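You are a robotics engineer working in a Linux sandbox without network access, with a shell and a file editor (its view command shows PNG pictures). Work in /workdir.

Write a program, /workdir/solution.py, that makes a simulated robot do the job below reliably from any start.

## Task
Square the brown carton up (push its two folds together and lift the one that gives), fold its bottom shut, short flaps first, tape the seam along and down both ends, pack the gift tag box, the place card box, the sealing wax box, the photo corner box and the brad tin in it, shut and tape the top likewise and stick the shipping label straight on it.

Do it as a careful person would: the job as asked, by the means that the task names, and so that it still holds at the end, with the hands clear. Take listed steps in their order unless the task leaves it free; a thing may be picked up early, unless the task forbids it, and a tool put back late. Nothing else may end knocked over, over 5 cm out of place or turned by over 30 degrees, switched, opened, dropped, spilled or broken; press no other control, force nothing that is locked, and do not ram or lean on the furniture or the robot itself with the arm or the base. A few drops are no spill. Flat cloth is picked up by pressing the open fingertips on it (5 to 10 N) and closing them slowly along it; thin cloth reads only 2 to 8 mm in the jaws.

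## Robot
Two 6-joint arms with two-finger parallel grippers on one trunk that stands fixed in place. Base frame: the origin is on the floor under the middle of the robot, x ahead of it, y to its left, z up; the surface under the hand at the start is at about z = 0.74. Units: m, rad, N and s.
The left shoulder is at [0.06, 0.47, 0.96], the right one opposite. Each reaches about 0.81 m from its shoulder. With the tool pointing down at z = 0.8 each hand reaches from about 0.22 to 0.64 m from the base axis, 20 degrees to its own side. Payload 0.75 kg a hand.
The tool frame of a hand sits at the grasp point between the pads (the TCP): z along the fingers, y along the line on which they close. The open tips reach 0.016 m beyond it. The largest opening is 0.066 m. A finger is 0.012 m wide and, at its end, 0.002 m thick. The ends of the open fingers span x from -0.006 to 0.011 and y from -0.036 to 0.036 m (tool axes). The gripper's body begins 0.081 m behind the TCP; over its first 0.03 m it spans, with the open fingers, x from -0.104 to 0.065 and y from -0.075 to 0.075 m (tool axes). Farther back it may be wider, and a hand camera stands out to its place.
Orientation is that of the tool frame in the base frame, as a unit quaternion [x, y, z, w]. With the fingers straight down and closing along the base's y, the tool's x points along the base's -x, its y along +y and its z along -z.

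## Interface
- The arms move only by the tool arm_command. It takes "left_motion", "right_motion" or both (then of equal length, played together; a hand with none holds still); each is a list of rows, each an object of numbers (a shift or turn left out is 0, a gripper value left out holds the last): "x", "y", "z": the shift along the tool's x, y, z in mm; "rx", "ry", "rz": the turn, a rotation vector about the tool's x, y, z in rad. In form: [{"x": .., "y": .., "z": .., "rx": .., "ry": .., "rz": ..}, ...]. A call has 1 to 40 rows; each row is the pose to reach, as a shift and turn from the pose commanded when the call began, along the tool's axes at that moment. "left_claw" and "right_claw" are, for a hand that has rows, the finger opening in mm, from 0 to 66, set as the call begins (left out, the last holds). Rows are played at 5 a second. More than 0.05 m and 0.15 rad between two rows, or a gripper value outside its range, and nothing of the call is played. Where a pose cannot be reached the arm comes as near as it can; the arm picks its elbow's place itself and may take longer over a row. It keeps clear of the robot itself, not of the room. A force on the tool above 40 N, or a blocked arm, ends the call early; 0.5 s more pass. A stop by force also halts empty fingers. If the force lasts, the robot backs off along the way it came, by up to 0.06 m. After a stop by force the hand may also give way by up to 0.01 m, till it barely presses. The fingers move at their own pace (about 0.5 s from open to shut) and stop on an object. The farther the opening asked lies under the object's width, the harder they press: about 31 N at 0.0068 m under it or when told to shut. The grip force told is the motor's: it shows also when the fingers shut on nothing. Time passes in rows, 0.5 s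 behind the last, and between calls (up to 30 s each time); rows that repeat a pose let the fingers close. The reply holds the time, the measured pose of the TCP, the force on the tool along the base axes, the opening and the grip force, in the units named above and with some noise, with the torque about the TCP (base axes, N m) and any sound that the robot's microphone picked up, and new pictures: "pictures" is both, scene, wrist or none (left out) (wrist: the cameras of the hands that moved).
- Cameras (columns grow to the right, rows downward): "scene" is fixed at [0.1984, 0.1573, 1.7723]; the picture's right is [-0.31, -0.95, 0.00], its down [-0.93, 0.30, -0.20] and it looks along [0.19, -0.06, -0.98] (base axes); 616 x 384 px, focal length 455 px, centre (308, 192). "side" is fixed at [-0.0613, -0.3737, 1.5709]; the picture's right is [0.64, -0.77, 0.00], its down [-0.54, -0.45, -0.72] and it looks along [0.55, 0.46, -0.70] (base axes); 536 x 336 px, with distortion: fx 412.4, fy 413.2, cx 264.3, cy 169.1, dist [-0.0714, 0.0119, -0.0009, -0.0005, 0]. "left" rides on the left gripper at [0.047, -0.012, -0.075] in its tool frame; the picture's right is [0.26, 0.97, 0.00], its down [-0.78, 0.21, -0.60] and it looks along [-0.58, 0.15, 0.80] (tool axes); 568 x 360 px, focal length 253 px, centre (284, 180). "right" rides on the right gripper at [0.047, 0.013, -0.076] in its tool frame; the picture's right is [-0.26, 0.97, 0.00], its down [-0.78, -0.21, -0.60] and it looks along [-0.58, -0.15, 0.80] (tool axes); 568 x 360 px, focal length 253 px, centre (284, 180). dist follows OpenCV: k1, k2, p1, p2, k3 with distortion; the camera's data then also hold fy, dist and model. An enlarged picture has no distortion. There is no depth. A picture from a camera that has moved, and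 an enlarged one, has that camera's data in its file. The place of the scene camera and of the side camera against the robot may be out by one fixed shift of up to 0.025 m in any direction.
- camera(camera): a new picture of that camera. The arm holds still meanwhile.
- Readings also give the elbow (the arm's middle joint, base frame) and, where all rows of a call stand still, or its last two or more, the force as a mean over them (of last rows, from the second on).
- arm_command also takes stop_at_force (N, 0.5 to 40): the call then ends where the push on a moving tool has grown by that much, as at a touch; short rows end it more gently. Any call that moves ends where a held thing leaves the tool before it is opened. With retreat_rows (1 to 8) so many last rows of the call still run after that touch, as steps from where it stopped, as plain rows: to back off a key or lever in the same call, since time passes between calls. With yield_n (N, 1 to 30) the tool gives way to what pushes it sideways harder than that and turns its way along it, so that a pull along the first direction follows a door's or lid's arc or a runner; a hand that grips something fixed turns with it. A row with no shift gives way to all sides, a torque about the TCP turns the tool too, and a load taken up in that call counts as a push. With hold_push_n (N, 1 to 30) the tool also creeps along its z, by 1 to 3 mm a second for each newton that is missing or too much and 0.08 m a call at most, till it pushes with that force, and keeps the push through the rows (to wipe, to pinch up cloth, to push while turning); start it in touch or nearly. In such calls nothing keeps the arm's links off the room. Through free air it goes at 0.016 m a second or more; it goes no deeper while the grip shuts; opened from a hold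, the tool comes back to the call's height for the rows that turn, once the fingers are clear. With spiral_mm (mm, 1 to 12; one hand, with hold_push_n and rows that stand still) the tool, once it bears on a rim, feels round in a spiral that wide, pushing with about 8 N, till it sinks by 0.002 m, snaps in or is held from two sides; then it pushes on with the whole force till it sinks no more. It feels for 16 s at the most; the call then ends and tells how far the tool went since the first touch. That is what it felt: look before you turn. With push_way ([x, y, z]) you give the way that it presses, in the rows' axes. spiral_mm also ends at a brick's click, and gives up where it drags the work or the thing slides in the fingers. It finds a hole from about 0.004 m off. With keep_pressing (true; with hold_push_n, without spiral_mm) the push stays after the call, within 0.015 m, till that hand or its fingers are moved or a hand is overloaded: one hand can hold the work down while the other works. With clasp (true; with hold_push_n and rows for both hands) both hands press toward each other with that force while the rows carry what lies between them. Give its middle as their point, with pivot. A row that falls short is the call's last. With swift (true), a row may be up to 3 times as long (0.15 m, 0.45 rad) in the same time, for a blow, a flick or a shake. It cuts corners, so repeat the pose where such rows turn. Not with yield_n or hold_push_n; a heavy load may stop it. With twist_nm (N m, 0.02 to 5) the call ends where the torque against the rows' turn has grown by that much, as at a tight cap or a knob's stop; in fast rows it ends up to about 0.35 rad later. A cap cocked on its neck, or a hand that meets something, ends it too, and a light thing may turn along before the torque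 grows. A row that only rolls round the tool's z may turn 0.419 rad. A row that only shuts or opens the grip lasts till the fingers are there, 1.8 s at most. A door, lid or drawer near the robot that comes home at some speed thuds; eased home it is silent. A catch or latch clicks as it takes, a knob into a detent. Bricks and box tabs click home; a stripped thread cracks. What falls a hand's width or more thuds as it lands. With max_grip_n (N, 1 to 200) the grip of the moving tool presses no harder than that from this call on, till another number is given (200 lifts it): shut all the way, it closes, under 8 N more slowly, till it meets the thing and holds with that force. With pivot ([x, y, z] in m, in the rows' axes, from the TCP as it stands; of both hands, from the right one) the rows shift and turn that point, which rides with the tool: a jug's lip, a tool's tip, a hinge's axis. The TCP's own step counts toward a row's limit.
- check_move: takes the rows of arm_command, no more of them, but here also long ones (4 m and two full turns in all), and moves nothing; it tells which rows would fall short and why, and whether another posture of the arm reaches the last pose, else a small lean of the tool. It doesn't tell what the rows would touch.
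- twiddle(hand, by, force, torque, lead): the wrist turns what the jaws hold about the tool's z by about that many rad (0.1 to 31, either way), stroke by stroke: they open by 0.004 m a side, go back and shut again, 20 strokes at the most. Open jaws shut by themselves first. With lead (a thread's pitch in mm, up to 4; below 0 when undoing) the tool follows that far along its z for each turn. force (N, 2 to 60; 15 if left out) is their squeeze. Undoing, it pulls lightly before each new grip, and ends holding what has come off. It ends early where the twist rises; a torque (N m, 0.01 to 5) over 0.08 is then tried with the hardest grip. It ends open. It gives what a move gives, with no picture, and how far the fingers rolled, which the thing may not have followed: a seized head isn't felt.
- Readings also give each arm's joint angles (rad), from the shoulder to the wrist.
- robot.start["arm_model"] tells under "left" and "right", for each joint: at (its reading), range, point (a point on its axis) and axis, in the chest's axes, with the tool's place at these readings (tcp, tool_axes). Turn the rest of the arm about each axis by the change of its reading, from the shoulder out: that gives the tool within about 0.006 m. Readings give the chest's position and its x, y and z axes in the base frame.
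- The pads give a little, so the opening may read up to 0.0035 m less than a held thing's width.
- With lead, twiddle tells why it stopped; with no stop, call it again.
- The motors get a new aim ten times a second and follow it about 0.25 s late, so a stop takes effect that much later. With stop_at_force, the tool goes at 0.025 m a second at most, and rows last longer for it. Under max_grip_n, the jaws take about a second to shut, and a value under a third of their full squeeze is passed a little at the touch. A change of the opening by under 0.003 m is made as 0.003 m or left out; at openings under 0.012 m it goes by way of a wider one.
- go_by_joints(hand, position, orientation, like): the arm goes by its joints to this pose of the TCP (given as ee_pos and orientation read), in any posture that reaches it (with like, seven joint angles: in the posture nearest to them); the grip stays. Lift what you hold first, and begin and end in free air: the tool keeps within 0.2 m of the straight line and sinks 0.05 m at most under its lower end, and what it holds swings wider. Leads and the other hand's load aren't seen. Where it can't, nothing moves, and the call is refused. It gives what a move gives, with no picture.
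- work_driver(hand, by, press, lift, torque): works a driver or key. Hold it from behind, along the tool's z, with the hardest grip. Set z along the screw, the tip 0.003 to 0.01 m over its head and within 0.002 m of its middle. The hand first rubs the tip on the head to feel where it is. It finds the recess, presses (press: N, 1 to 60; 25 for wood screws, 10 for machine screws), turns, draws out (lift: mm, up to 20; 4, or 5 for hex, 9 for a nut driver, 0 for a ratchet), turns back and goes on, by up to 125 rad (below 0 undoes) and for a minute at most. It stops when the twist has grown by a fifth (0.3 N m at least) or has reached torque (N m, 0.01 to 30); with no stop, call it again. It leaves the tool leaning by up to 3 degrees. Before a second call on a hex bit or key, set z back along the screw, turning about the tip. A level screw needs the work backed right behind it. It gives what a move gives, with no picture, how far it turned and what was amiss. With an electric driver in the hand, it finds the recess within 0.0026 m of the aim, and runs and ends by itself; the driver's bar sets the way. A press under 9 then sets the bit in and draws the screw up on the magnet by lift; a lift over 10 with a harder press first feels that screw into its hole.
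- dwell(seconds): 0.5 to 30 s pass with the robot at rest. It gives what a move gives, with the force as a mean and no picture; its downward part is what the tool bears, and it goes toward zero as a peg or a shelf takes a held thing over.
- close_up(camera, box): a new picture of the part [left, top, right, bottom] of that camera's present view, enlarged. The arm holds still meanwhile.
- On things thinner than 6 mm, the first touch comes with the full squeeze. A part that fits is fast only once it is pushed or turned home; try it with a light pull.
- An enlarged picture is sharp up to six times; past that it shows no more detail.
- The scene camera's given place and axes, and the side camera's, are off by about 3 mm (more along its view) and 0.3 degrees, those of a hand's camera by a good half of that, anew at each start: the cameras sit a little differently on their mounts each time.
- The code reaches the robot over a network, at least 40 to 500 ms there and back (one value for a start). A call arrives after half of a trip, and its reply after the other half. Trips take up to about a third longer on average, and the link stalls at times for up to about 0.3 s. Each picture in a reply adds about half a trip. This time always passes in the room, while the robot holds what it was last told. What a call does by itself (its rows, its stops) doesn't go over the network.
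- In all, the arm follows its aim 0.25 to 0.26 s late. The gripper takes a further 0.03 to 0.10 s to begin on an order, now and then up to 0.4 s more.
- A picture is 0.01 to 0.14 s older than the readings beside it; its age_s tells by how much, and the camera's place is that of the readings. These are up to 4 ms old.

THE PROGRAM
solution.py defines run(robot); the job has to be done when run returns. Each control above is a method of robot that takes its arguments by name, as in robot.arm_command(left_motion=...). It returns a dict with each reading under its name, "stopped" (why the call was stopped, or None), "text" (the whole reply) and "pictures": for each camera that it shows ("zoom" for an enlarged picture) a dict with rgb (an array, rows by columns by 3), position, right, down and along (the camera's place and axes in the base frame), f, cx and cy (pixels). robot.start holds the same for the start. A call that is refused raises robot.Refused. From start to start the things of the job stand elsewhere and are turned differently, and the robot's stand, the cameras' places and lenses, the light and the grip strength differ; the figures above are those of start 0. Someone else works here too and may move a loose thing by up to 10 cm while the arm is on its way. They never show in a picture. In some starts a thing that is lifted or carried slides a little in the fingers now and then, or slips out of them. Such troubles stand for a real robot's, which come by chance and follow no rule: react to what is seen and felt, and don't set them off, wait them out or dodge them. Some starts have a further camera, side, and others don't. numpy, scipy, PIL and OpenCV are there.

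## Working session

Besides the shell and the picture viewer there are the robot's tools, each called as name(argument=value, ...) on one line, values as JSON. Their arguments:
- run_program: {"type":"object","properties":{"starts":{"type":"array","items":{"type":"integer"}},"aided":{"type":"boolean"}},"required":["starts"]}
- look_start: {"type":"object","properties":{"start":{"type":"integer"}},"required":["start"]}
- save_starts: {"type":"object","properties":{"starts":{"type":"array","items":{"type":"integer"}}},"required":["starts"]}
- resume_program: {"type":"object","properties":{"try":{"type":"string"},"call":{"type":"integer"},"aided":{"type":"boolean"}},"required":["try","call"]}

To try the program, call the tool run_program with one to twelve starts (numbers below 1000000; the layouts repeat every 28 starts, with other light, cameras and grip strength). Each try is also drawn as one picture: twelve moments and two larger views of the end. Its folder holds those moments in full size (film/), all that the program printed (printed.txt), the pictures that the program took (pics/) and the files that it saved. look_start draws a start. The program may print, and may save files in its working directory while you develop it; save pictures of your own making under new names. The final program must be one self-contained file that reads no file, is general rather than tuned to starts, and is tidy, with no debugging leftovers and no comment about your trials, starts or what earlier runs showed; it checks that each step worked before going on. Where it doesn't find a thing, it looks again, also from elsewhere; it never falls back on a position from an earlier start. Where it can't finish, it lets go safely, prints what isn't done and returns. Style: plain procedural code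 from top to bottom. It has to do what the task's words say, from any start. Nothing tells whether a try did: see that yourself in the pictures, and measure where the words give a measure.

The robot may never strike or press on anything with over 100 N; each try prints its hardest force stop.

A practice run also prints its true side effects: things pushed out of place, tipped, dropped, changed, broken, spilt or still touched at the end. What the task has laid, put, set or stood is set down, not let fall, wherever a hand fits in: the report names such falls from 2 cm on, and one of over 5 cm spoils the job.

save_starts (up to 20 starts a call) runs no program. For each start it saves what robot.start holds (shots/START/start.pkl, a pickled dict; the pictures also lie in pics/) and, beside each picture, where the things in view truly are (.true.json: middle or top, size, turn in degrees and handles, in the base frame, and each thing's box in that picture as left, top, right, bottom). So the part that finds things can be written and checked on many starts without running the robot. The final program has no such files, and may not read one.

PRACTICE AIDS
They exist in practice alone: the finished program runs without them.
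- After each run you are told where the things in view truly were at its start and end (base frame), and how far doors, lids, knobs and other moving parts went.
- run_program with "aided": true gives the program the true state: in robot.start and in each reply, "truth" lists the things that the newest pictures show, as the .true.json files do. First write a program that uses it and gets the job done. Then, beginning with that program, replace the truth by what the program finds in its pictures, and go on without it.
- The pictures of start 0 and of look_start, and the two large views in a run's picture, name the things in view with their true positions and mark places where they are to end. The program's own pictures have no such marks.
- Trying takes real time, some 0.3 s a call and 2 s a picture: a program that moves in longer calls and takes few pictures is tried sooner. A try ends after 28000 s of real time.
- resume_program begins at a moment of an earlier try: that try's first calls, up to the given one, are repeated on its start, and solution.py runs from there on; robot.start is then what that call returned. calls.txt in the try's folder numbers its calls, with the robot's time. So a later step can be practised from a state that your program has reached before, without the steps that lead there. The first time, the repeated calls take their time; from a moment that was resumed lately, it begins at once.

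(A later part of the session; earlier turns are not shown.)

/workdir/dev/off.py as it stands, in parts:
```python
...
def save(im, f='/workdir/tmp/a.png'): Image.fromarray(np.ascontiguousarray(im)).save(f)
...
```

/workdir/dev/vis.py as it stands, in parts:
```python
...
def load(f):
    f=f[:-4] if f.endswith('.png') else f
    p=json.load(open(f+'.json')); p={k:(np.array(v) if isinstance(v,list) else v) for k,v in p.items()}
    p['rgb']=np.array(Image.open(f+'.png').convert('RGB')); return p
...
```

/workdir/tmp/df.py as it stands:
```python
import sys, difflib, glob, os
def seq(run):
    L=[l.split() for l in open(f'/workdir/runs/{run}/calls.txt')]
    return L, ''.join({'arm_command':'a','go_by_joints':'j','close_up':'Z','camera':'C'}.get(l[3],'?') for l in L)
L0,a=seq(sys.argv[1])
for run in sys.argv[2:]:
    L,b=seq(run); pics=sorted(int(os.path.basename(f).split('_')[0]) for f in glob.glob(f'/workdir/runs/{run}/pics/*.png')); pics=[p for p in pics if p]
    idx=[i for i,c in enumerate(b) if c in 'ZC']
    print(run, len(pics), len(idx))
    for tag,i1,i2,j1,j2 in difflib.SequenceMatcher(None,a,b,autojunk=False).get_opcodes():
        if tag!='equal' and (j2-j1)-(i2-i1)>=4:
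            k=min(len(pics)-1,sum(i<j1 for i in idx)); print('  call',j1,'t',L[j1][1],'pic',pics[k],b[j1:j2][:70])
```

run_program(starts=[217,218,219,220,221,222,223,224,225,226,235,243], aided=false)

```text
start 217: the program ran to its end; ended at 1465 s after 821 calls; force stops 0; side effects: none; picture: runs/187_start217/film.png
truly, at the start (base frame, m): brown carton middle [0.433, 0.187, 0.742], turned -69.0 degrees; gift tag box middle [0.554, 0.481, 0.759], turned -90.0 degrees; brown carton inside top [0.394, 0.172, 0.818], turned -69.0 degrees; place card box middle [0.559, 0.391, 0.76], turned -84.0 degrees; sealing wax box middle [0.419, 0.474, 0.757], turned -84.0 degrees; photo corner box middle [0.449, 0.385, 0.758], turned -90.0 degrees; brad tin middle [0.369, 0.381, 0.756], turned -87.0 degrees; shipping label middle [0.509, -0.352, 0.815], turned -73.0 degrees; brown carton back bottom flap middle [0.407, 0.016, 0.751], turned to 0.0 degrees (shut 90.0, open 0.0); brown carton front bottom flap middle [0.352, 0.156, 0.742], turned to 0.0 degrees (shut 90.0, open 0.0); brown carton left bottom flap middle [0.343, 0.19, 0.748], turned to 0.0 degrees (shut 90.0, open 0.0); brown carton back wall middle [0.488, 0.048, 0.751], turned to 178.0 degrees (shut 90.0, open 0.0); brown carton left wall middle [0.42, 0.22, 0.748], turned to 2.0 degrees (shut 90.0, open 0.0); brown carton back top flap middle [0.568, 0.079, 0.751], turned to 0.0 degrees (shut 90.0, open 0.0); brown carton front top flap middle [0.513, 0.219, 0.742], turned to 0.0 degrees (shut 90.0, open 0.0); blue tape gun middle [0.519, -0.157, 0.769], turned 3.0 degrees
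truly, at the end (base frame, m): brown carton middle [0.383, 0.152, 0.79], turned -18.0 degrees; gift tag box middle [0.328, 0.073, 0.761], turned 164.0 degrees; brown carton inside top [0.359, 0.079, 0.748], turned -18.0 degrees; place card box middle [0.386, 0.056, 0.761], turned 164.0 degrees; sealing wax box middle [0.362, 0.072, 0.786], turned 164.0 degrees; photo corner box middle [0.365, 0.099, 0.811], turned 165.0 degrees; brad tin middle [0.345, 0.049, 0.809], turned 167.0 degrees; shipping label middle [0.35, 0.066, 0.84], turned -107.0 degrees
truly, parts that move: brown carton back bottom flap turns from 90 (shut) to 0 (open) degrees: 0 at the start, -1.5 to 90.6 on the way, 90 at the end; brown carton front bottom flap turns from 90 (shut) to 0 (open) degrees: 0 at the start, -1.4 to 90.5 on the way, 90 at the end; brown carton left bottom flap turns from 90 (shut) to 0 (open) degrees: 0 at the start, 0 to 161.1 on the way, 89.7 at the end; brown carton back wall turns from 90 (shut) to 0 (open) degrees: 178 at the start, 56.1 to 178 on the way, 92.6 at the end; brown carton left wall turns from 90 (shut) to 0 (open) degrees: 2 at the start, 2 to 123.9 on the way, 87.4 at the end; brown carton back top flap turns from 90 (shut) to 0 (open) degrees: 0 at the start, -0.4 to 90.5 on the way, 90.4 at the end; brown carton front top flap turns from 90 (shut) to 0 (open) degrees: 0 at the start, -0.1 to 90.4 on the way, 90.4 at the end; brown carton left top flap turns from 90 (shut) to 0 (open) degrees: 0 at the start, 0 to 162 on the way, 93.2 at the end

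start 218: the program ran to its end; ended at 1348 s after 816 calls; force stops 0; side effects: none; picture: runs/187_start218/film.png
truly, at the start (base frame, m): brown carton middle [0.429, 0.092, 0.742], turned -93.0 degrees; gift tag box middle [0.52, 0.39, 0.759], turned -93.0 degrees; brown carton inside top [0.387, 0.094, 0.819], turned -93.0 degrees; place card box middle [0.52, 0.3, 0.76], turned -87.0 degrees; sealing wax box middle [0.385, 0.39, 0.757], turned -87.0 degrees; photo corner box middle [0.41, 0.3, 0.758], turned -93.0 degrees; brad tin middle [0.33, 0.3, 0.756], turned -90.0 degrees; shipping label middle [0.399, -0.458, 0.815], turned -75.0 degrees; brown carton back bottom flap middle [0.334, -0.053, 0.751], turned to 0.1 degrees (shut 90.0, open 0.0); brown carton back wall middle [0.421, -0.058, 0.751], turned to 178.0 degrees (shut 90.0, open 0.0); brown carton front bottom flap middle [0.343, 0.096, 0.742], turned to -0.1 degrees (shut 90.0, open 0.0); brown carton left bottom flap middle [0.349, 0.131, 0.748], turned to 0.1 degrees (shut 90.0, open 0.0); brown carton left wall middle [0.431, 0.127, 0.748], turned to 2.0 degrees (shut 90.0, open 0.0); brown carton back top flap middle [0.507, -0.063, 0.751], turned to 0.1 degrees (shut 90.0, open 0.0); brown carton front top flap middle [0.515, 0.087, 0.742], turned to -0.1 degrees (shut 90.0, open 0.0); brown carton left top flap middle [0.513, 0.122, 0.748], turned to 0.1 degrees (shut 90.0, open 0.0)
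truly, at the end (base frame, m): brown carton middle [0.387, 0.123, 0.79], turned -22.0 degrees; gift tag box middle [0.326, 0.049, 0.761], turned 160.0 degrees; brown carton inside top [0.358, 0.052, 0.748], turned -22.0 degrees; place card box middle [0.381, 0.029, 0.761], turned 159.0 degrees; sealing wax box middle [0.358, 0.047, 0.786], turned 160.0 degrees; photo corner box middle [0.365, 0.073, 0.811], turned 160.0 degrees; brad tin middle [0.343, 0.023, 0.809], turned 161.0 degrees; shipping label middle [0.354, 0.036, 0.84], turned -114.0 degrees; label feeder middle [0.424, -0.451, 0.777], turned -75.0 degrees
truly, parts that move: brown carton back bottom flap turns from 90 (shut) to 0 (open) degrees: 0.1 at the start, -1.5 to 90.6 on the way, 90 at the end; brown carton back wall turns from 90 (shut) to 0 (open) degrees: 178 at the start, 54.4 to 178 on the way, 92.6 at the end; brown carton front bottom flap turns from 90 (shut) to 0 (open) degrees: -0.1 at the start, -1.4 to 90.5 on the way, 90 at the end; brown carton left bottom flap turns from 90 (shut) to 0 (open) degrees: 0.1 at the start, 0 to 166.1 on the way, 89.7 at the end; brown carton left wall turns from 90 (shut) to 0 (open) degrees: 2 at the start, 2 to 125.6 on the way, 87.4 at the end; brown carton back top flap turns from 90 (shut) to 0 (open) degrees: 0.1 at the start, -0.6 to 90.4 on the way, 90.4 at the end; brown carton front top flap turns from 90 (shut) to 0 (open) degrees: -0.1 at the start, -0.2 to 90.5 on the way, 90.5 at the end; brown carton left top flap turns from 90 (shut) to 0 (open) degrees: 0.1 at the start, 0 to 167 on the way, 96.7 at the end

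start 219: the program ran to its end; ended at 1265 s after 835 calls; force stops 0; side effects: none; picture: runs/187_start219/film.png
truly, at the start (base frame, m): brown carton middle [0.406, 0.085, 0.742], turned -82.0 degrees; gift tag box middle [0.52, 0.39, 0.759], turned -93.0 degrees; brown carton inside top [0.364, 0.079, 0.818], turned -82.0 degrees; place card box middle [0.52, 0.3, 0.76], turned -87.0 degrees; sealing wax box middle [0.385, 0.39, 0.757], turned -87.0 degrees; photo corner box middle [0.41, 0.3, 0.758], turned -93.0 degrees; brad tin middle [0.33, 0.3, 0.756], turned -90.0 degrees; shipping label middle [0.357, -0.417, 0.815], turned -86.0 degrees; brown carton back bottom flap middle [0.342, -0.076, 0.751], turned to 0.0 degrees (shut 90.0, open 0.0); brown carton back wall middle [0.428, -0.063, 0.751], turned to 178.0 degrees (shut 90.0, open 0.0); brown carton front bottom flap middle [0.32, 0.073, 0.742], turned to 0.0 degrees (shut 90.0, open 0.0); brown carton left bottom flap middle [0.319, 0.108, 0.748], turned to 0.0 degrees (shut 90.0, open 0.0); brown carton back top flap middle [0.513, -0.051, 0.751], turned to 0.0 degrees (shut 90.0, open 0.0); brown carton left wall middle [0.401, 0.12, 0.748], turned to 2.0 degrees (shut 90.0, open 0.0); brown carton front top flap middle [0.491, 0.098, 0.742], turned to 0.0 degrees (shut 90.0, open 0.0); blue tape gun middle [0.428, -0.262, 0.769], turned 3.0 degrees
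truly, at the end (base frame, m): brown carton middle [0.391, 0.144, 0.79], turned -21.0 degrees; gift tag box middle [0.331, 0.069, 0.761], turned 161.0 degrees; brown carton inside top [0.363, 0.072, 0.748], turned -21.0 degrees; place card box middle [0.389, 0.049, 0.761], turned 160.0 degrees; sealing wax box middle [0.363, 0.065, 0.786], turned 161.0 degrees; photo corner box middle [0.369, 0.091, 0.811], turned 161.0 degrees; brad tin middle [0.349, 0.039, 0.809], turned 162.0 degrees; shipping label middle [0.363, 0.052, 0.84], turned -113.0 degrees; label feeder middle [0.383, -0.415, 0.777], turned -86.0 degrees
truly, parts that move: brown carton back bottom flap turns from 90 (shut) to 0 (open) degrees: 0 at the start, -1.5 to 90.4 on the way, 90 at the end; brown carton back wall turns from 90 (shut) to 0 (open) degrees: 178 at the start, 55.1 to 178 on the way, 92.5 at the end; brown carton front bottom flap turns from 90 (shut) to 0 (open) degrees: 0 at the start, -1.4 to 90.4 on the way, 90 at the end; brown carton left bottom flap turns from 90 (shut) to 0 (open) degrees: 0 at the start, 0 to 159.2 on the way, 89.7 at the end; brown carton back top flap turns from 90 (shut) to 0 (open) degrees: 0 at the start, -0.3 to 90.4 on the way, 90.4 at the end; brown carton left wall turns from 90 (shut) to 0 (open) degrees: 2 at the start, 2 to 124.9 on the way, 87.5 at the end; brown carton front top flap turns from 90 (shut) to 0 (open) degrees: 0 at the start, -0.2 to 90.4 on the way, 90.4 at the end; brown carton left top flap turns from 90 (shut) to 0 (open) degrees: 0 at the start, 0 to 161.1 on the way, 94.4 at the end

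start 220: the program ran to its end; ended at 1539 s after 849 calls; force stops 0; side effects: none; picture: runs/187_start220/film.png
truly, at the start (base frame, m): gift tag box middle [0.565, 0.387, 0.759], turned -93.0 degrees; brown carton inside top [0.422, 0.115, 0.818], turned -91.0 degrees; place card box middle [0.564, 0.297, 0.76], turned -87.0 degrees; sealing wax box middle [0.43, 0.388, 0.757], turned -87.0 degrees; photo corner box middle [0.454, 0.298, 0.758], turned -93.0 degrees; brad tin middle [0.374, 0.299, 0.756], turned -90.0 degrees; shipping label middle [0.437, -0.438, 0.815], turned -72.0 degrees; brown carton back bottom flap middle [0.375, -0.034, 0.751], turned to 0.0 degrees (shut 90.0, open 0.0); brown carton front bottom flap middle [0.378, 0.115, 0.742], turned to 0.0 degrees (shut 90.0, open 0.0); brown carton back wall middle [0.462, -0.036, 0.751], turned to 178.0 degrees (shut 90.0, open 0.0); brown carton left bottom flap middle [0.382, 0.151, 0.748], turned to 0.0 degrees (shut 90.0, open 0.0); brown carton left wall middle [0.464, 0.149, 0.748], turned to 2.0 degrees (shut 90.0, open 0.0); brown carton back top flap middle [0.548, -0.037, 0.751], turned to 0.0 degrees (shut 90.0, open 0.0); brown carton front top flap middle [0.55, 0.113, 0.742], turned to 0.0 degrees (shut 90.0, open 0.0); brown carton left top flap middle [0.547, 0.148, 0.748], turned to 0.0 degrees (shut 90.0, open 0.0); blue tape gun middle [0.48, -0.241, 0.769], turned 1.0 degrees
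truly, at the end (base frame, m): gift tag box middle [0.357, 0.044, 0.76], turned 160.0 degrees; brown carton inside top [0.387, 0.048, 0.748], turned -22.0 degrees; place card box middle [0.412, 0.028, 0.761], turned 159.0 degrees; sealing wax box middle [0.391, 0.048, 0.786], turned 160.0 degrees; photo corner box middle [0.394, 0.072, 0.811], turned 160.0 degrees; brad tin middle [0.373, 0.021, 0.809], turned 160.0 degrees; shipping label middle [0.383, 0.033, 0.84], turned -113.0 degrees; label feeder middle [0.462, -0.43, 0.777], turned -72.0 degrees
truly, parts that move: brown carton back bottom flap turns from 90 (shut) to 0 (open) degrees: 0 at the start, -1.5 to 90.6 on the way, 90 at the end; brown carton front bottom flap turns from 90 (shut) to 0 (open) degrees: 0 at the start, -1.4 to 90.4 on the way, 90 at the end; brown carton back wall turns from 90 (shut) to 0 (open) degrees: 178 at the start, 55.8 to 178 on the way, 92.6 at the end; brown carton left bottom flap turns from 90 (shut) to 0 (open) degrees: 0 at the start, 0 to 172 on the way, 89.7 at the end; brown carton left wall turns from 90 (shut) to 0 (open) degrees: 2 at the start, 2 to 124.2 on the way, 87.4 at the end; brown carton back top flap turns from 90 (shut) to 0 (open) degrees: 0 at the start, 0 to 90.4 on the way, 90.4 at the end; brown carton front top flap turns from 90 (shut) to 0 (open) degrees: 0 at the start, -1.5 to 90.5 on the way, 90.5 at the end; brown carton left top flap turns from 90 (shut) to 0 (open) degrees: 0 at the start, 0 to 168.6 on the way, 96.8 at the end

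start 221: the program ran to its end; ended at 1517 s after 907 calls; force stops 0; side effects: none; picture: runs/187_start221/film.png
truly, at the start (base frame, m): gift tag box middle [0.57, 0.29, 0.759], turned -93.0 degrees; brown carton inside top [0.417, -0.029, 0.818], turned -81.0 degrees; place card box middle [0.57, 0.2, 0.76], turned -87.0 degrees; sealing wax box middle [0.435, 0.29, 0.757], turned -87.0 degrees; photo corner box middle [0.46, 0.2, 0.758], turned -93.0 degrees; brad tin middle [0.38, 0.2, 0.756], turned -90.0 degrees; shipping label middle [0.525, -0.532, 0.815], turned -116.0 degrees; brown carton back bottom flap middle [0.397, -0.185, 0.751], turned to 0.0 degrees (shut 90.0, open 0.0); brown carton front bottom flap middle [0.373, -0.037, 0.742], turned to 0.0 degrees (shut 90.0, open 0.0); brown carton left bottom flap middle [0.371, -0.001, 0.748], turned to 0.0 degrees (shut 90.0, open 0.0); brown carton back wall middle [0.482, -0.171, 0.751], turned to 178.0 degrees (shut 90.0, open 0.0); brown carton left wall middle [0.453, 0.012, 0.748], turned to 2.0 degrees (shut 90.0, open 0.0); brown carton back top flap middle [0.567, -0.157, 0.751], turned to 0.0 degrees (shut 90.0, open 0.0); brown carton front top flap middle [0.543, -0.009, 0.742], turned to 0.0 degrees (shut 90.0, open 0.0); brown carton left top flap middle [0.534, 0.025, 0.748], turned to 0.0 degrees (shut 90.0, open 0.0); blue tape gun middle [0.507, -0.344, 0.769], turned 13.0 degrees
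truly, at the end (base frame, m): brown carton middle [0.408, 0.041, 0.79], turned -22.0 degrees; gift tag box middle [0.344, -0.038, 0.761], turned 162.0 degrees; brown carton inside top [0.379, -0.031, 0.748], turned -22.0 degrees; place card box middle [0.409, -0.052, 0.762], turned 161.0 degrees; sealing wax box middle [0.383, -0.037, 0.786], turned 161.0 degrees; photo corner box middle [0.39, -0.011, 0.811], turned 160.0 degrees; brad tin middle [0.363, -0.061, 0.808], turned -175.0 degrees; shipping label middle [0.374, -0.048, 0.84], turned -112.0 degrees; label feeder middle [0.548, -0.544, 0.777], turned -116.0 degrees
truly, parts that move: brown carton back bottom flap turns from 90 (shut) to 0 (open) degrees: 0 at the start, -1.4 to 90.7 on the way, 90 at the end; brown carton front bottom flap turns from 90 (shut) to 0 (open) degrees: 0 at the start, -1.3 to 90.7 on the way, 90 at the end; brown carton left bottom flap turns from 90 (shut) to 0 (open) degrees: 0 at the start, 0 to 160.9 on the way, 89.7 at the end; brown carton back wall turns from 90 (shut) to 0 (open) degrees: 178 at the start, 56.5 to 178 on the way, 92.6 at the end; brown carton left wall turns from 90 (shut) to 0 (open) degrees: 2 at the start, 2 to 123.5 on the way, 87.4 at the end; brown carton back top flap turns from 90 (shut) to 0 (open) degrees: 0 at the start, -0.7 to 90.5 on the way, 90.5 at the end; brown carton front top flap turns from 90 (shut) to 0 (open) degrees: 0 at the start, -0.3 to 90.5 on the way, 90.5 at the end; brown carton left top flap turns from 90 (shut) to 0 (open) degrees: 0 at the start, 0 to 172 on the way, 96.7 at the end

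start 222: the program ran to its end; ended at 1568 s after 943 calls; force stops 0; side effects: none; picture: runs/187_start222/film.png
truly, at the start (base frame, m): brown carton middle [0.402, 0.135, 0.742], turned -71.0 degrees; gift tag box middle [0.529, 0.433, 0.759], turned -94.0 degrees; brown carton inside top [0.362, 0.122, 0.818], turned -71.0 degrees; place card box middle [0.527, 0.343, 0.76], turned -88.0 degrees; sealing wax box middle [0.394, 0.436, 0.757], turned -88.0 degrees; photo corner box middle [0.417, 0.346, 0.758], turned -94.0 degrees; brad tin middle [0.337, 0.347, 0.756], turned -91.0 degrees; shipping label middle [0.483, -0.405, 0.815], turned -55.0 degrees; brown carton back bottom flap middle [0.368, -0.035, 0.751], turned to 0.0 degrees (shut 90.0, open 0.0); order tray middle [0.443, 0.39, 0.745], turned -91.0 degrees; brown carton front bottom flap middle [0.32, 0.108, 0.742], turned to 0.0 degrees (shut 90.0, open 0.0); brown carton left bottom flap middle [0.313, 0.142, 0.748], turned to 0.0 degrees (shut 90.0, open 0.0); brown carton back wall middle [0.45, -0.007, 0.751], turned to 178.0 degrees (shut 90.0, open 0.0); brown carton left wall middle [0.391, 0.168, 0.748], turned to 2.0 degrees (shut 90.0, open 0.0); brown carton left top flap middle [0.469, 0.195, 0.748], turned to 0.0 degrees (shut 90.0, open 0.0); blue tape gun middle [0.414, -0.199, 0.769], turned -12.0 degrees
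truly, at the end (base frame, m): brown carton middle [0.386, 0.134, 0.79], turned -21.0 degrees; gift tag box middle [0.325, 0.053, 0.761], turned 161.0 degrees; brown carton inside top [0.359, 0.062, 0.748], turned -21.0 degrees; place card box middle [0.381, 0.037, 0.761], turned 161.0 degrees; sealing wax box middle [0.36, 0.054, 0.786], turned 162.0 degrees; photo corner box middle [0.364, 0.08, 0.811], turned 161.0 degrees; brad tin middle [0.343, 0.027, 0.809], turned 160.0 degrees; shipping label middle [0.352, 0.048, 0.84], turned -111.0 degrees
truly, parts that move: brown carton back bottom flap turns from 90 (shut) to 0 (open) degrees: 0 at the start, -1.5 to 90.6 on the way, 90 at the end; brown carton front bottom flap turns from 90 (shut) to 0 (open) degrees: 0 at the start, -1.4 to 90.5 on the way, 90 at the end; brown carton left bottom flap turns from 90 (shut) to 0 (open) degrees: 0 at the start, 0 to 159.8 on the way, 89.7 at the end; brown carton back wall turns from 90 (shut) to 0 (open) degrees: 178 at the start, 53.6 to 178 on the way, 92.6 at the end; brown carton left wall turns from 90 (shut) to 0 (open) degrees: 2 at the start, 2 to 126.4 on the way, 87.4 at the end; brown carton left top flap turns from 90 (shut) to 0 (open) degrees: 0 at the start, 0 to 166.6 on the way, 96.3 at the end; brown carton back top flap turns from 90 (shut) to 0 (open) degrees: 0 at the start, -0.5 to 90.4 on the way, 90.4 at the end; brown carton front top flap turns from 90 (shut) to 0 (open) degrees: 0 at the start, -0.4 to 90.5 on the way, 90.5 at the end

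start 223: the program ran to its end; ended at 1382 s after 910 calls; force stops 1, the hardest at 40 N; side effects: none; picture: runs/187_start223/film.png
truly, at the start (base frame, m): brown carton middle [0.476, 0.025, 0.742], turned -91.0 degrees; gift tag box middle [0.568, 0.33, 0.759], turned -96.0 degrees; brown carton inside top [0.434, 0.026, 0.818], turned -91.0 degrees; place card box middle [0.564, 0.24, 0.76], turned -90.0 degrees; sealing wax box middle [0.433, 0.336, 0.757], turned -90.0 degrees; photo corner box middle [0.454, 0.245, 0.758], turned -96.0 degrees; brad tin middle [0.375, 0.248, 0.756], turned -93.0 degrees; shipping label middle [0.493, -0.508, 0.815], turned -73.0 degrees; brown carton back bottom flap middle [0.386, -0.122, 0.751], turned to 0.0 degrees (shut 90.0, open 0.0); brown carton back wall middle [0.473, -0.124, 0.751], turned to 178.0 degrees (shut 90.0, open 0.0); brown carton front bottom flap middle [0.39, 0.027, 0.742], turned to 0.0 degrees (shut 90.0, open 0.0); brown carton left bottom flap middle [0.394, 0.062, 0.748], turned to 0.0 degrees (shut 90.0, open 0.0); brown carton left wall middle [0.477, 0.061, 0.748], turned to 2.0 degrees (shut 90.0, open 0.0); brown carton back top flap middle [0.559, -0.126, 0.751], turned to 0.0 degrees (shut 90.0, open 0.0); blue tape gun middle [0.481, -0.317, 0.769], turned 12.0 degrees; brown carton front top flap middle [0.562, 0.023, 0.742], turned to 0.0 degrees (shut 90.0, open 0.0)
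truly, at the end (base frame, m): brown carton middle [0.405, 0.081, 0.79], turned -20.0 degrees; gift tag box middle [0.35, 0.004, 0.76], turned 162.0 degrees; brown carton inside top [0.379, 0.009, 0.748], turned -20.0 degrees; place card box middle [0.406, -0.015, 0.761], turned 163.0 degrees; sealing wax box middle [0.382, 0.002, 0.786], turned 163.0 degrees; photo corner box middle [0.389, 0.027, 0.811], turned 162.0 degrees; brad tin middle [0.368, -0.027, 0.809], turned 159.0 degrees; shipping label middle [0.377, -0.01, 0.84], turned -109.0 degrees; label feeder middle [0.518, -0.501, 0.777], turned -73.0 degrees
truly, parts that move: brown carton back bottom flap turns from 90 (shut) to 0 (open) degrees: 0 at the start, -1.5 to 90.5 on the way, 90 at the end; brown carton back wall turns from 90 (shut) to 0 (open) degrees: 178 at the start, 55.4 to 178 on the way, 92.6 at the end; brown carton front bottom flap turns from 90 (shut) to 0 (open) degrees: 0 at the start, -1.4 to 90.5 on the way, 90 at the end; brown carton left bottom flap turns from 90 (shut) to 0 (open) degrees: 0 at the start, 0 to 166.7 on the way, 89.7 at the end; brown carton left wall turns from 90 (shut) to 0 (open) degrees: 2 at the start, 2 to 124.6 on the way, 87.4 at the end; brown carton back top flap turns from 90 (shut) to 0 (open) degrees: 0 at the start, 0 to 90.4 on the way, 90.4 at the end; brown carton front top flap turns from 90 (shut) to 0 (open) degrees: 0 at the start, 0 to 90.5 on the way, 90.4 at the end; brown carton left top flap turns from 90 (shut) to 0 (open) degrees: 0 at the start, 0 to 165.6 on the way, 95.1 at the end

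start 224: the program ran to its end; ended at 1502 s after 973 calls; force stops 1, the hardest at 40 N; side effects: none; picture: runs/187_start224/film.png
truly, at the start (base frame, m): brown carton middle [0.39, 0.1, 0.742], turned -76.0 degrees; gift tag box middle [0.537, 0.411, 0.759], turned -97.0 degrees; brown carton inside top [0.349, 0.089, 0.818], turned -76.0 degrees; place card box middle [0.531, 0.321, 0.76], turned -91.0 degrees; sealing wax box middle [0.402, 0.42, 0.757], turned -91.0 degrees; photo corner box middle [0.421, 0.329, 0.758], turned -97.0 degrees; brad tin middle [0.341, 0.334, 0.756], turned -94.0 degrees; shipping label middle [0.472, -0.36, 0.815], turned -111.0 degrees; brown carton back bottom flap middle [0.344, -0.067, 0.751], turned to 0.0 degrees (shut 90.0, open 0.0); brown carton front bottom flap middle [0.306, 0.078, 0.742], turned to 0.0 degrees (shut 90.0, open 0.0); order tray middle [0.449, 0.372, 0.745], turned -94.0 degrees; brown carton left bottom flap middle [0.301, 0.113, 0.748], turned to 0.0 degrees (shut 90.0, open 0.0); brown carton back wall middle [0.427, -0.046, 0.751], turned to 178.0 degrees (shut 90.0, open 0.0); brown carton left wall middle [0.381, 0.134, 0.748], turned to 2.0 degrees (shut 90.0, open 0.0); brown carton back top flap middle [0.511, -0.024, 0.751], turned to 0.0 degrees (shut 90.0, open 0.0); brown carton front top flap middle [0.474, 0.121, 0.742], turned to 0.0 degrees (shut 90.0, open 0.0)
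truly, at the end (base frame, m): brown carton middle [0.387, 0.142, 0.79], turned -20.0 degrees; gift tag box middle [0.33, 0.063, 0.76], turned 162.0 degrees; brown carton inside top [0.361, 0.07, 0.748], turned -20.0 degrees; place card box middle [0.388, 0.046, 0.761], turned 162.0 degrees; sealing wax box middle [0.362, 0.064, 0.786], turned 163.0 degrees; photo corner box middle [0.366, 0.091, 0.811], turned 163.0 degrees; brad tin middle [0.347, 0.041, 0.809], turned 157.0 degrees; shipping label middle [0.356, 0.052, 0.84], turned -109.0 degrees
truly, parts that move: brown carton back bottom flap turns from 90 (shut) to 0 (open) degrees: 0 at the start, -1.5 to 90.7 on the way, 90 at the end; brown carton front bottom flap turns from 90 (shut) to 0 (open) degrees: 0 at the start, -1.4 to 90.6 on the way, 90 at the end; brown carton left bottom flap turns from 90 (shut) to 0 (open) degrees: 0 at the start, 0 to 159.5 on the way, 89.7 at the end; brown carton back wall turns from 90 (shut) to 0 (open) degrees: 178 at the start, 61.2 to 178 on the way, 92.6 at the end; brown carton left wall turns from 90 (shut) to 0 (open) degrees: 2 at the start, 2 to 118.8 on the way, 87.4 at the end; brown carton back top flap turns from 90 (shut) to 0 (open) degrees: 0 at the start, -1.1 to 90.5 on the way, 90.4 at the end; brown carton front top flap turns from 90 (shut) to 0 (open) degrees: 0 at the start, -0.4 to 90.4 on the way, 90.4 at the end; brown carton left top flap turns from 90 (shut) to 0 (open) degrees: 0 at the start, 0 to 162 on the way, 92.9 at the end

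start 225: the program ran to its end; ended at 1300 s after 865 calls; force stops 0; side effects: none; picture: runs/187_start225/film.png
truly, at the start (base frame, m): brown carton middle [0.418, 0.033, 0.742], turned -77.0 degrees; gift tag box middle [0.518, 0.333, 0.759], turned -92.0 degrees; brown carton inside top [0.377, 0.023, 0.818], turned -77.0 degrees; place card box middle [0.52, 0.243, 0.76], turned -86.0 degrees; sealing wax box middle [0.383, 0.33, 0.757], turned -86.0 degrees; photo corner box middle [0.41, 0.241, 0.758], turned -92.0 degrees; brad tin middle [0.33, 0.239, 0.756], turned -89.0 degrees; shipping label middle [0.352, -0.47, 0.815], turned -78.0 degrees; order tray middle [0.434, 0.286, 0.745], turned -89.0 degrees; brown carton back bottom flap middle [0.368, -0.133, 0.751], turned to 0.0 degrees (shut 90.0, open 0.0); brown carton front bottom flap middle [0.334, 0.013, 0.742], turned to 0.0 degrees (shut 90.0, open 0.0); brown carton left bottom flap middle [0.33, 0.048, 0.748], turned to 0.0 degrees (shut 90.0, open 0.0); brown carton back wall middle [0.452, -0.113, 0.751], turned to 178.0 degrees (shut 90.0, open 0.0); brown carton left wall middle [0.41, 0.067, 0.748], turned to 2.0 degrees (shut 90.0, open 0.0); brown carton left top flap middle [0.491, 0.086, 0.748], turned to 0.0 degrees (shut 90.0, open 0.0); brown carton back top flap middle [0.536, -0.094, 0.751], turned to 0.0 degrees (shut 90.0, open 0.0)
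truly, at the end (base frame, m): gift tag box middle [0.328, 0.007, 0.76], turned 161.0 degrees; brown carton inside top [0.358, 0.011, 0.748], turned -20.0 degrees; place card box middle [0.384, -0.011, 0.761], turned 162.0 degrees; sealing wax box middle [0.36, 0.006, 0.786], turned 162.0 degrees; photo corner box middle [0.365, 0.033, 0.811], turned 162.0 degrees; brad tin middle [0.346, -0.019, 0.809], turned 163.0 degrees; shipping label middle [0.354, -0.005, 0.84], turned -111.0 degrees; label feeder middle [0.377, -0.465, 0.777], turned -78.0 degrees; checked napkin middle [0.609, -0.634, 0.76], its own corners [[0.537, -0.585, 0.741], [0.578, -0.693, 0.741], [0.577, -0.67, 0.778], [0.665, -0.513, 0.743]], 22% lying open
truly, parts that move: brown carton back bottom flap turns from 90 (shut) to 0 (open) degrees: 0 at the start, -1.5 to 90.4 on the way, 90 at the end; brown carton front bottom flap turns from 90 (shut) to 0 (open) degrees: 0 at the start, -1.4 to 90.4 on the way, 90 at the end; brown carton left bottom flap turns from 90 (shut) to 0 (open) degrees: 0 at the start, 0 to 160.4 on the way, 89.7 at the end; brown carton back wall turns from 90 (shut) to 0 (open) degrees: 178 at the start, 55.4 to 178 on the way, 92.6 at the end; brown carton left wall turns from 90 (shut) to 0 (open) degrees: 2 at the start, 2 to 124.6 on the way, 87.4 at the end; brown carton left top flap turns from 90 (shut) to 0 (open) degrees: 0 at the start, 0 to 156.7 on the way, 90.8 at the end; brown carton back top flap turns from 90 (shut) to 0 (open) degrees: 0 at the start, -0.8 to 90.4 on the way, 90.4 at the end; brown carton front top flap turns from 90 (shut) to 0 (open) degrees: 0 at the start, -0.3 to 90.4 on the way, 90.3 at the end

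start 226: the program ran to its end; ended at 1379 s after 896 calls; force stops 0; side effects: none; picture: runs/187_start226/film.png
truly, at the start (base frame, m): brown carton middle [0.413, 0.141, 0.742], turned -96.0 degrees; gift tag box middle [0.502, 0.438, 0.759], turned -91.0 degrees; brown carton inside top [0.371, 0.145, 0.818], turned -96.0 degrees; place card box middle [0.505, 0.348, 0.76], turned -85.0 degrees; sealing wax box middle [0.367, 0.433, 0.757], turned -85.0 degrees; photo corner box middle [0.396, 0.344, 0.758], turned -91.0 degrees; brad tin middle [0.316, 0.341, 0.756], turned -88.0 degrees; shipping label middle [0.409, -0.375, 0.815], turned -106.0 degrees; brown carton back bottom flap middle [0.312, 0.001, 0.751], turned to 0.0 degrees (shut 90.0, open 0.0); brown carton back wall middle [0.398, -0.008, 0.751], turned to 178.0 degrees (shut 90.0, open 0.0); brown carton front bottom flap middle [0.327, 0.15, 0.742], turned to 0.0 degrees (shut 90.0, open 0.0); brown carton left bottom flap middle [0.334, 0.184, 0.748], turned to 0.0 degrees (shut 90.0, open 0.0); order tray middle [0.419, 0.39, 0.745], turned -88.0 degrees; brown carton left wall middle [0.416, 0.176, 0.748], turned to 2.0 degrees (shut 90.0, open 0.0); brown carton back top flap middle [0.484, -0.017, 0.751], turned to 0.0 degrees (shut 90.0, open 0.0); brown carton front top flap middle [0.499, 0.132, 0.742], turned to 0.0 degrees (shut 90.0, open 0.0)
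truly, at the end (base frame, m): brown carton middle [0.385, 0.147, 0.79], turned -20.0 degrees; gift tag box middle [0.329, 0.07, 0.76], turned 162.0 degrees; brown carton inside top [0.359, 0.074, 0.748], turned -20.0 degrees; place card box middle [0.384, 0.053, 0.761], turned 162.0 degrees; sealing wax box middle [0.361, 0.068, 0.786], turned 162.0 degrees; photo corner box middle [0.366, 0.094, 0.811], turned 162.0 degrees; brad tin middle [0.347, 0.043, 0.809], turned 163.0 degrees; shipping label middle [0.357, 0.054, 0.84], turned -112.0 degrees; label feeder middle [0.434, -0.381, 0.777], turned -106.0 degrees
truly, parts that move: brown carton back bottom flap turns from 90 (shut) to 0 (open) degrees: 0 at the start, -1.5 to 90.6 on the way, 90 at the end; brown carton back wall turns from 90 (shut) to 0 (open) degrees: 178 at the start, 53.8 to 178 on the way, 92.2 at the end; brown carton front bottom flap turns from 90 (shut) to 0 (open) degrees: 0 at the start, -1.4 to 90.5 on the way, 90 at the end; brown carton left bottom flap turns from 90 (shut) to 0 (open) degrees: 0 at the start, 0 to 159.7 on the way, 89.7 at the end; brown carton left wall turns from 90 (shut) to 0 (open) degrees: 2 at the start, 2 to 126.2 on the way, 87.8 at the end; brown carton back top flap turns from 90 (shut) to 0 (open) degrees: 0 at the start, -0.1 to 90.4 on the way, 90.4 at the end; brown carton front top flap turns from 90 (shut) to 0 (open) degrees: 0 at the start, -0.6 to 90.5 on the way, 90.4 at the end; brown carton left top flap turns from 90 (shut) to 0 (open) degrees: 0 at the start, -0.1 to 162.4 on the way, 94 at the end

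start 235: the program ran to its end; ended at 1546 s after 878 calls; force stops 0; side effects: none; picture: runs/187_start235/film.png
truly, at the start (base frame, m): brown carton middle [0.43, 0.09, 0.742], turned -90.0 degrees; gift tag box middle [0.304, 0.262, 0.759], turned 87.0 degrees; brown carton inside top [0.388, 0.09, 0.818], turned -90.0 degrees; place card box middle [0.304, 0.352, 0.76], turned 93.0 degrees; sealing wax box middle [0.439, 0.262, 0.757], turned 93.0 degrees; photo corner box middle [0.414, 0.352, 0.758], turned 87.0 degrees; brad tin middle [0.494, 0.352, 0.756], turned 90.0 degrees; shipping label middle [0.369, -0.461, 0.815], turned -60.0 degrees; brown carton back bottom flap middle [0.344, -0.06, 0.751], turned to 0.0 degrees (shut 90.0, open 0.0); brown carton back wall middle [0.43, -0.06, 0.751], turned to 178.0 degrees (shut 90.0, open 0.0); order tray middle [0.389, 0.307, 0.745], turned 90.0 degrees; brown carton front bottom flap middle [0.344, 0.09, 0.742], turned to 0.0 degrees (shut 90.0, open 0.0); brown carton back top flap middle [0.517, -0.06, 0.751], turned to 0.0 degrees (shut 90.0, open 0.0); brown carton left bottom flap middle [0.348, 0.125, 0.748], turned to 0.0 degrees (shut 90.0, open 0.0); brown carton left wall middle [0.43, 0.125, 0.748], turned to 2.0 degrees (shut 90.0, open 0.0); blue tape gun middle [0.453, -0.246, 0.769], turned 17.0 degrees
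truly, at the end (base frame, m): brown carton middle [0.395, 0.062, 0.79], turned -22.0 degrees; gift tag box middle [0.336, -0.015, 0.76], turned -20.0 degrees; brown carton inside top [0.367, -0.009, 0.748], turned -22.0 degrees; place card box middle [0.389, -0.033, 0.761], turned -20.0 degrees; sealing wax box middle [0.365, -0.014, 0.786], turned -19.0 degrees; photo corner box middle [0.373, 0.01, 0.811], turned -18.0 degrees; brad tin middle [0.354, -0.04, 0.809], turned -19.0 degrees; shipping label middle [0.36, -0.022, 0.84], turned -111.0 degrees; label feeder middle [0.391, -0.448, 0.777], turned -60.0 degrees
truly, parts that move: brown carton back bottom flap turns from 90 (shut) to 0 (open) degrees: 0 at the start, -1.5 to 90.6 on the way, 90 at the end; brown carton back wall turns from 90 (shut) to 0 (open) degrees: 178 at the start, 51.5 to 178 on the way, 92.6 at the end; brown carton front bottom flap turns from 90 (shut) to 0 (open) degrees: 0 at the start, -1.4 to 90.4 on the way, 90 at the end; brown carton back top flap turns from 90 (shut) to 0 (open) degrees: 0 at the start, -1.3 to 90.4 on the way, 90.4 at the end; brown carton left bottom flap turns from 90 (shut) to 0 (open) degrees: 0 at the start, 0 to 163 on the way, 89.7 at the end; brown carton left wall turns from 90 (shut) to 0 (open) degrees: 2 at the start, 2 to 128.5 on the way, 87.4 at the end; brown carton front top flap turns from 90 (shut) to 0 (open) degrees: 0 at the start, -1.1 to 90.4 on the way, 90.4 at the end; brown carton left top flap turns from 90 (shut) to 0 (open) degrees: 0 at the start, 0 to 168 on the way, 94.1 at the end

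start 243: the program ran to its end; ended at 1445 s after 952 calls; force stops 0; side effects: none; picture: runs/187_start243/film.png
truly, at the start (base frame, m): brown carton middle [0.495, -0.027, 0.742], turned -82.0 degrees; gift tag box middle [0.62, 0.29, 0.759], turned -93.0 degrees; brown carton inside top [0.453, -0.033, 0.818], turned -82.0 degrees; place card box middle [0.62, 0.2, 0.76], turned -87.0 degrees; sealing wax box middle [0.485, 0.29, 0.757], turned -87.0 degrees; photo corner box middle [0.51, 0.2, 0.758], turned -93.0 degrees; brad tin middle [0.43, 0.2, 0.756], turned -90.0 degrees; shipping label middle [0.486, -0.547, 0.815], turned -97.0 degrees; order tray middle [0.535, 0.245, 0.745], turned -90.0 degrees; brown carton left bottom flap middle [0.408, -0.004, 0.748], turned to 0.0 degrees (shut 90.0, open 0.0); label feeder middle [0.511, -0.55, 0.777], turned -97.0 degrees; brown carton left wall middle [0.49, 0.008, 0.748], turned to 2.0 degrees (shut 90.0, open 0.0); brown carton front bottom flap middle [0.409, -0.039, 0.742], turned to 0.0 degrees (shut 90.0, open 0.0); brown carton left top flap middle [0.571, 0.019, 0.748], turned to 0.0 degrees (shut 90.0, open 0.0); brown carton front top flap middle [0.58, -0.015, 0.742], turned to 0.0 degrees (shut 90.0, open 0.0)
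truly, at the end (base frame, m): brown carton middle [0.415, 0.077, 0.79], turned -20.0 degrees; gift tag box middle [0.359, -0.004, 0.76], turned 162.0 degrees; brown carton inside top [0.389, 0.004, 0.748], turned -20.0 degrees; place card box middle [0.413, -0.019, 0.761], turned 163.0 degrees; sealing wax box middle [0.391, -0.002, 0.786], turned 163.0 degrees; photo corner box middle [0.394, 0.022, 0.811], turned 163.0 degrees; brad tin middle [0.376, -0.028, 0.809], turned -147.0 degrees; shipping label middle [0.388, -0.01, 0.84], turned -110.0 degrees; label feeder middle [0.511, -0.55, 0.777], turned -97.0 degrees
truly, parts that move: brown carton left bottom flap turns from 90 (shut) to 0 (open) degrees: 0 at the start, 0 to 158.2 on the way, 89.7 at the end; brown carton left wall turns from 90 (shut) to 0 (open) degrees: 2 at the start, 2 to 125 on the way, 87.4 at the end; brown carton front bottom flap turns from 90 (shut) to 0 (open) degrees: 0 at the start, -1.4 to 90.7 on the way, 90 at the end; brown carton left top flap turns from 90 (shut) to 0 (open) degrees: 0 at the start, 0 to 164.9 on the way, 96.1 at the end; brown carton front top flap turns from 90 (shut) to 0 (open) degrees: 0 at the start, -0.6 to 90.5 on the way, 90.4 at the end; brown carton back bottom flap turns from 90 (shut) to 0 (open) degrees: 0 at the start, -1.4 to 90.7 on the way, 90 at the end; brown carton back wall turns from 90 (shut) to 0 (open) degrees: 178 at the start, 55 to 178 on the way, 92.6 at the end; brown carton back top flap turns from 90 (shut) to 0 (open) degrees: 0 at the start, -1 to 90.4 on the way, 90.4 at the end
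```

```bash
cd /workdir; for d in runs/187_*; do echo "$d: $(cat $d/printed.txt | tr '\n' '|' | cut -c1-200) $(grep -n -i 'stop\|force\|left the\|refus' $d/calls.txt | tr '\n' '|' | cut -c1-260)"; done; python3 tmp/df.py 187_start218 187_start223 187_start224 187_start222 187_start221 187_start226 187_start243 2>&1 | cut -c1-130; python3 tmp/v4.py 187
```

```text
runs/187_start217:  
runs/187_start218:  
runs/187_start219:  
runs/187_start220:  
runs/187_start221:  
runs/187_start222:  
runs/187_start223:  
runs/187_start224:  
runs/187_start225:  
runs/187_start226:  
runs/187_start235:  
runs/187_start243:  
187_start223 210 210
  call 0 t 2.7 pic 4 jjCZjCjCjjCjCjC
  call 93 t 128.3 pic 123 aaaa
  call 121 t 193.1 pic 151 aZaaaaaaaaajjZ
  call 139 t 216.8 pic 183 aaaaa
  call 189 t 292.6 pic 225 ZZZjjaCaaaaajaajj
  call 473 t 733.6 pic 529 ajjZZjaCaaaaaaZjjZjaaaaaj
  call 704 t 1093.3 pic 768 jjaZaaaZ
  call 816 t 1266.7 pic 880 aZaaaZjj
187_start224 225 225
  call 50 t 67.1 pic 62 ZjjjjaZaaaaaZ
  call 84 t 114.0 pic 111 jjajajZZjjaZaaaaaaajjZZjjaZaaaaaaajjZZjjaZaaaaaaajjZZjjaZaaaaaaajjZZjj
  call 200 t 341.5 pic 239 aZaaaaaaaaajjZjj
  call 245 t 410.0 pic 290 jjjZZZZjjaCaaaaaaaCZaCZjCZaaaajjZZZjjaCaaaaaaaCZjjjCZjjaZaaaajjaCZaaaa
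187_start222 208 208
  call 69 t 101.0 pic 87 ZjjaZaaaaaaaaaaaaaaaaaaaaaajjZjjjaZaaaaaZjjaZaaaaaaaaaaaaaaaaaaaaaaajj
  call 274 t 453.3 pic 318 ZZZjjaCaaaaaaaCZjjjCZjjaZaaaajjaCZaaaaaaaCZaaaaaaaaCZjajjjjjCZjCZaaaaj
  call 528 t 899.2 pic 586 jZZjaCaaaZjjZjaa
  call 554 t 938.1 pic 614 aaZjjZjaaaaaaajZZjaC
  call 669 t 1128.7 pic 738 aaaaaaaCZjjjCZjjaZaaaajjaCZaaaaaaaaaCZaaaaaaaaCZjajjjjjCZjCZaaaajjZZja
187_start221 204 204
  call 260 t 442.1 pic 305 jjaZaaaaZjjjjjjaZaaaZjjjjjjaZaaaZjjjZZZjjaCaaaaaaaCZjjjCZjjaZaaaajjaCZ
  call 391 t 666.5 pic 445 jjjaZaaaaajjjjZjjjjaZaaaaaaaajjjjZZZjaZaaaaaaajZjaCaaaaaaZjjZjaaaaajjZ
187_start226 222 222
  call 246 t 394.6 pic 289 jjaZaaaZjjjZZZjjaCaaaaaaaCZaCZjCZaaaajj
  call 467 t 746.9 pic 523 aaajZZjaCjZjaCaaa
  call 519 t 819.4 pic 574 jZZjaCjZjaC
  call 773 t 1219.0 pic 835 jCZa
  call 802 t 1262.3 pic 865 aZaaaZjj
187_start243 225 225
  call 98 t 156.1 pic 123 aZaaaaaaaaajjZ
  call 247 t 372.4 pic 288 aaZjjjjaZaaaZjjjjjaZaaaZjjaZaaaZjjaZaaaZjjaZaaaZjjjjjaZ
  call 400 t 620.0 pic 449 aZaaaZjjjjaZaaaZjjjj
  call 521 t 830.3 pic 578 jaZaaaaaajZjaCaaaZjjZjaaaaajZZZZjaCjaC
  call 580 t 904.0 pic 636 ZZjaCjaCjjjaZaaaaaaaajZ
```

View /workdir/tmp/a.png

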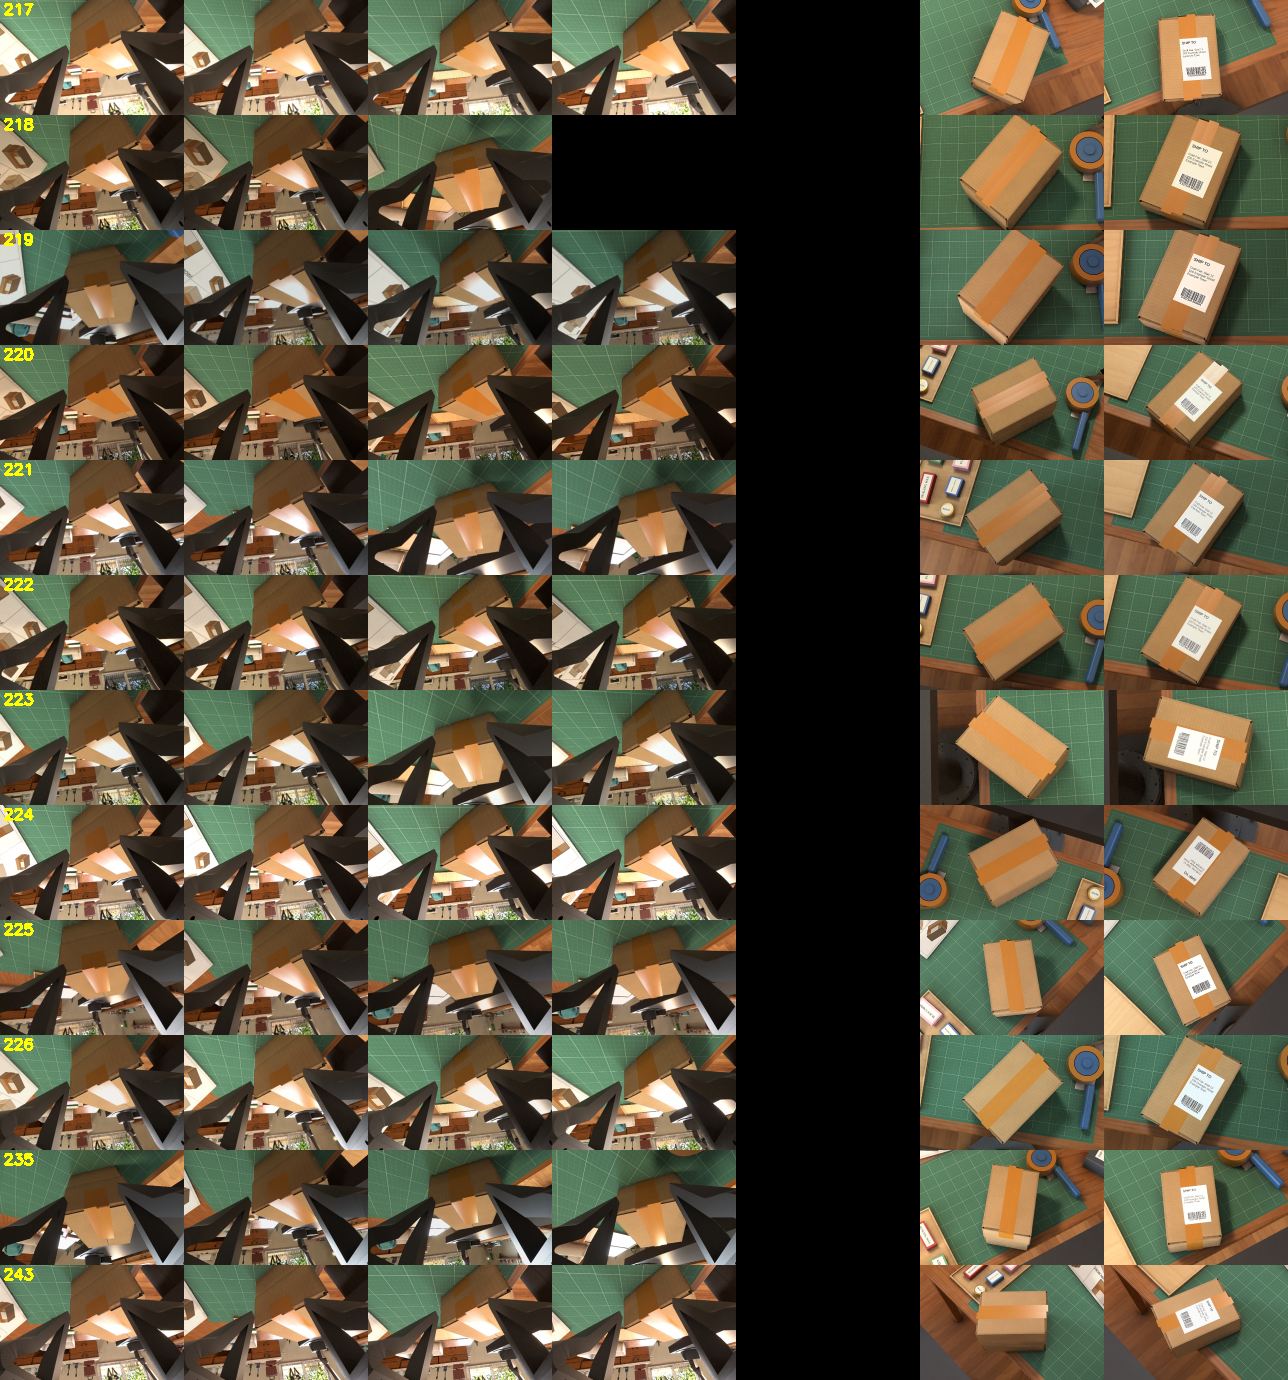

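```bash
cd /workdir && python3 - <<'E'
import glob, os, json, cv2, numpy as np
from PIL import Image
def files(run): return sorted(glob.glob(f'runs/{run}/pics/*.png'), key=lambda f: int(os.path.basename(f).split('_')[0]))
w,h=200,125
def ld(f):
    im=cv2.resize(np.array(Image.open(f).convert('RGB')),(w,h),interpolation=cv2.INTER_AREA); cv2.putText(im,f.split('start')[1][:3]+' '+os.path.basename(f)[:-4],(3,14),0,0.45,(255,255,0),1); return im
fs=files('187_start218'); a=[]
for k,f in enumerate(fs):
    if f.endswith('right.png') and k>20 and 'zoom' in fs[k-1] and 'zoom' in fs[k-2]:
        j=json.load(open(f[:-3]+'json'))
        if j['position'][1]>-0.3 and j['position'][2]<1.12: a.append(f)
print(len(a)); a=a[:8]
b=[f for f in files('187_start224') if 100<=int(os.path.basename(f).split('_')[0])<=250 and 'zoom' in f]; b=b[::max(1,len(b)//16)][:16]
c=[f for f in files('187_start223') if 95<=int(os.path.basename(f).split('_')[0])<=185 and 'zoom' in f]; c=c[::max(1,len(c)//8)][:8]
ims=[ld(f) for f in a]+[np.zeros((h,w,3),np.uint8)]*(8-len(a))+[ld(f) for f in b+c]
while len(ims)%8: ims.append(np.zeros((h,w,3),np.uint8))
Image.fromarray(np.vstack([np.hstack(ims[i:i+8]) for i in range(0,len(ims),8)])).save('tmp/a.png')
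E
sed -n 66,92p runs/187_start224/calls.txt | tr '\n' ';' | sed 's/arm_command/a/g;s/go_by_joints/j/g'; echo; sed -n 78,104p runs/187_start223/calls.txt | tr '\n' ';' | sed 's/arm_command/a/g;s/go_by_joints/j/g'
```

```text
12
66 86.2 s a;67 86.2 s close_up;68 87.4 s a;69 88.4 s a;70 90.7 s a;71 91.8 s a;72 93.2 s a;73 93.3 s close_up;74 95.7 s j;75 97.4 s j;76 98.6 s a;77 98.7 s close_up;78 100.4 s a;79 101.6 s a;80 102.4 s a;81 104.0 s a;82 105.4 s a;83 107.8 s a;84 113.2 s a;85 114.0 s j;86 114.8 s j;87 116.4 s a;88 118.9 s j;89 120.5 s a;90 122.9 s j;91 124.0 s close_up;92 124.7 s close_up;
78 107.5 s close_up;79 109.5 s j;80 111.0 s j;81 112.2 s a;82 112.3 s close_up;83 114.0 s a;84 115.2 s a;85 116.0 s a;86 116.8 s a;87 118.4 s a;88 119.7 s a;89 120.9 s a;90 122.5 s a;91 123.7 s a;92 124.5 s a;93 125.9 s a;94 128.3 s a;95 133.5 s a;96 136.4 s a;97 141.7 s a;98 143.8 s j;99 146.1 s j;100 146.2 s close_up;101 149.1 s j;102 151.3 s j;103 153.6 s j;104 155.8 s j;
```

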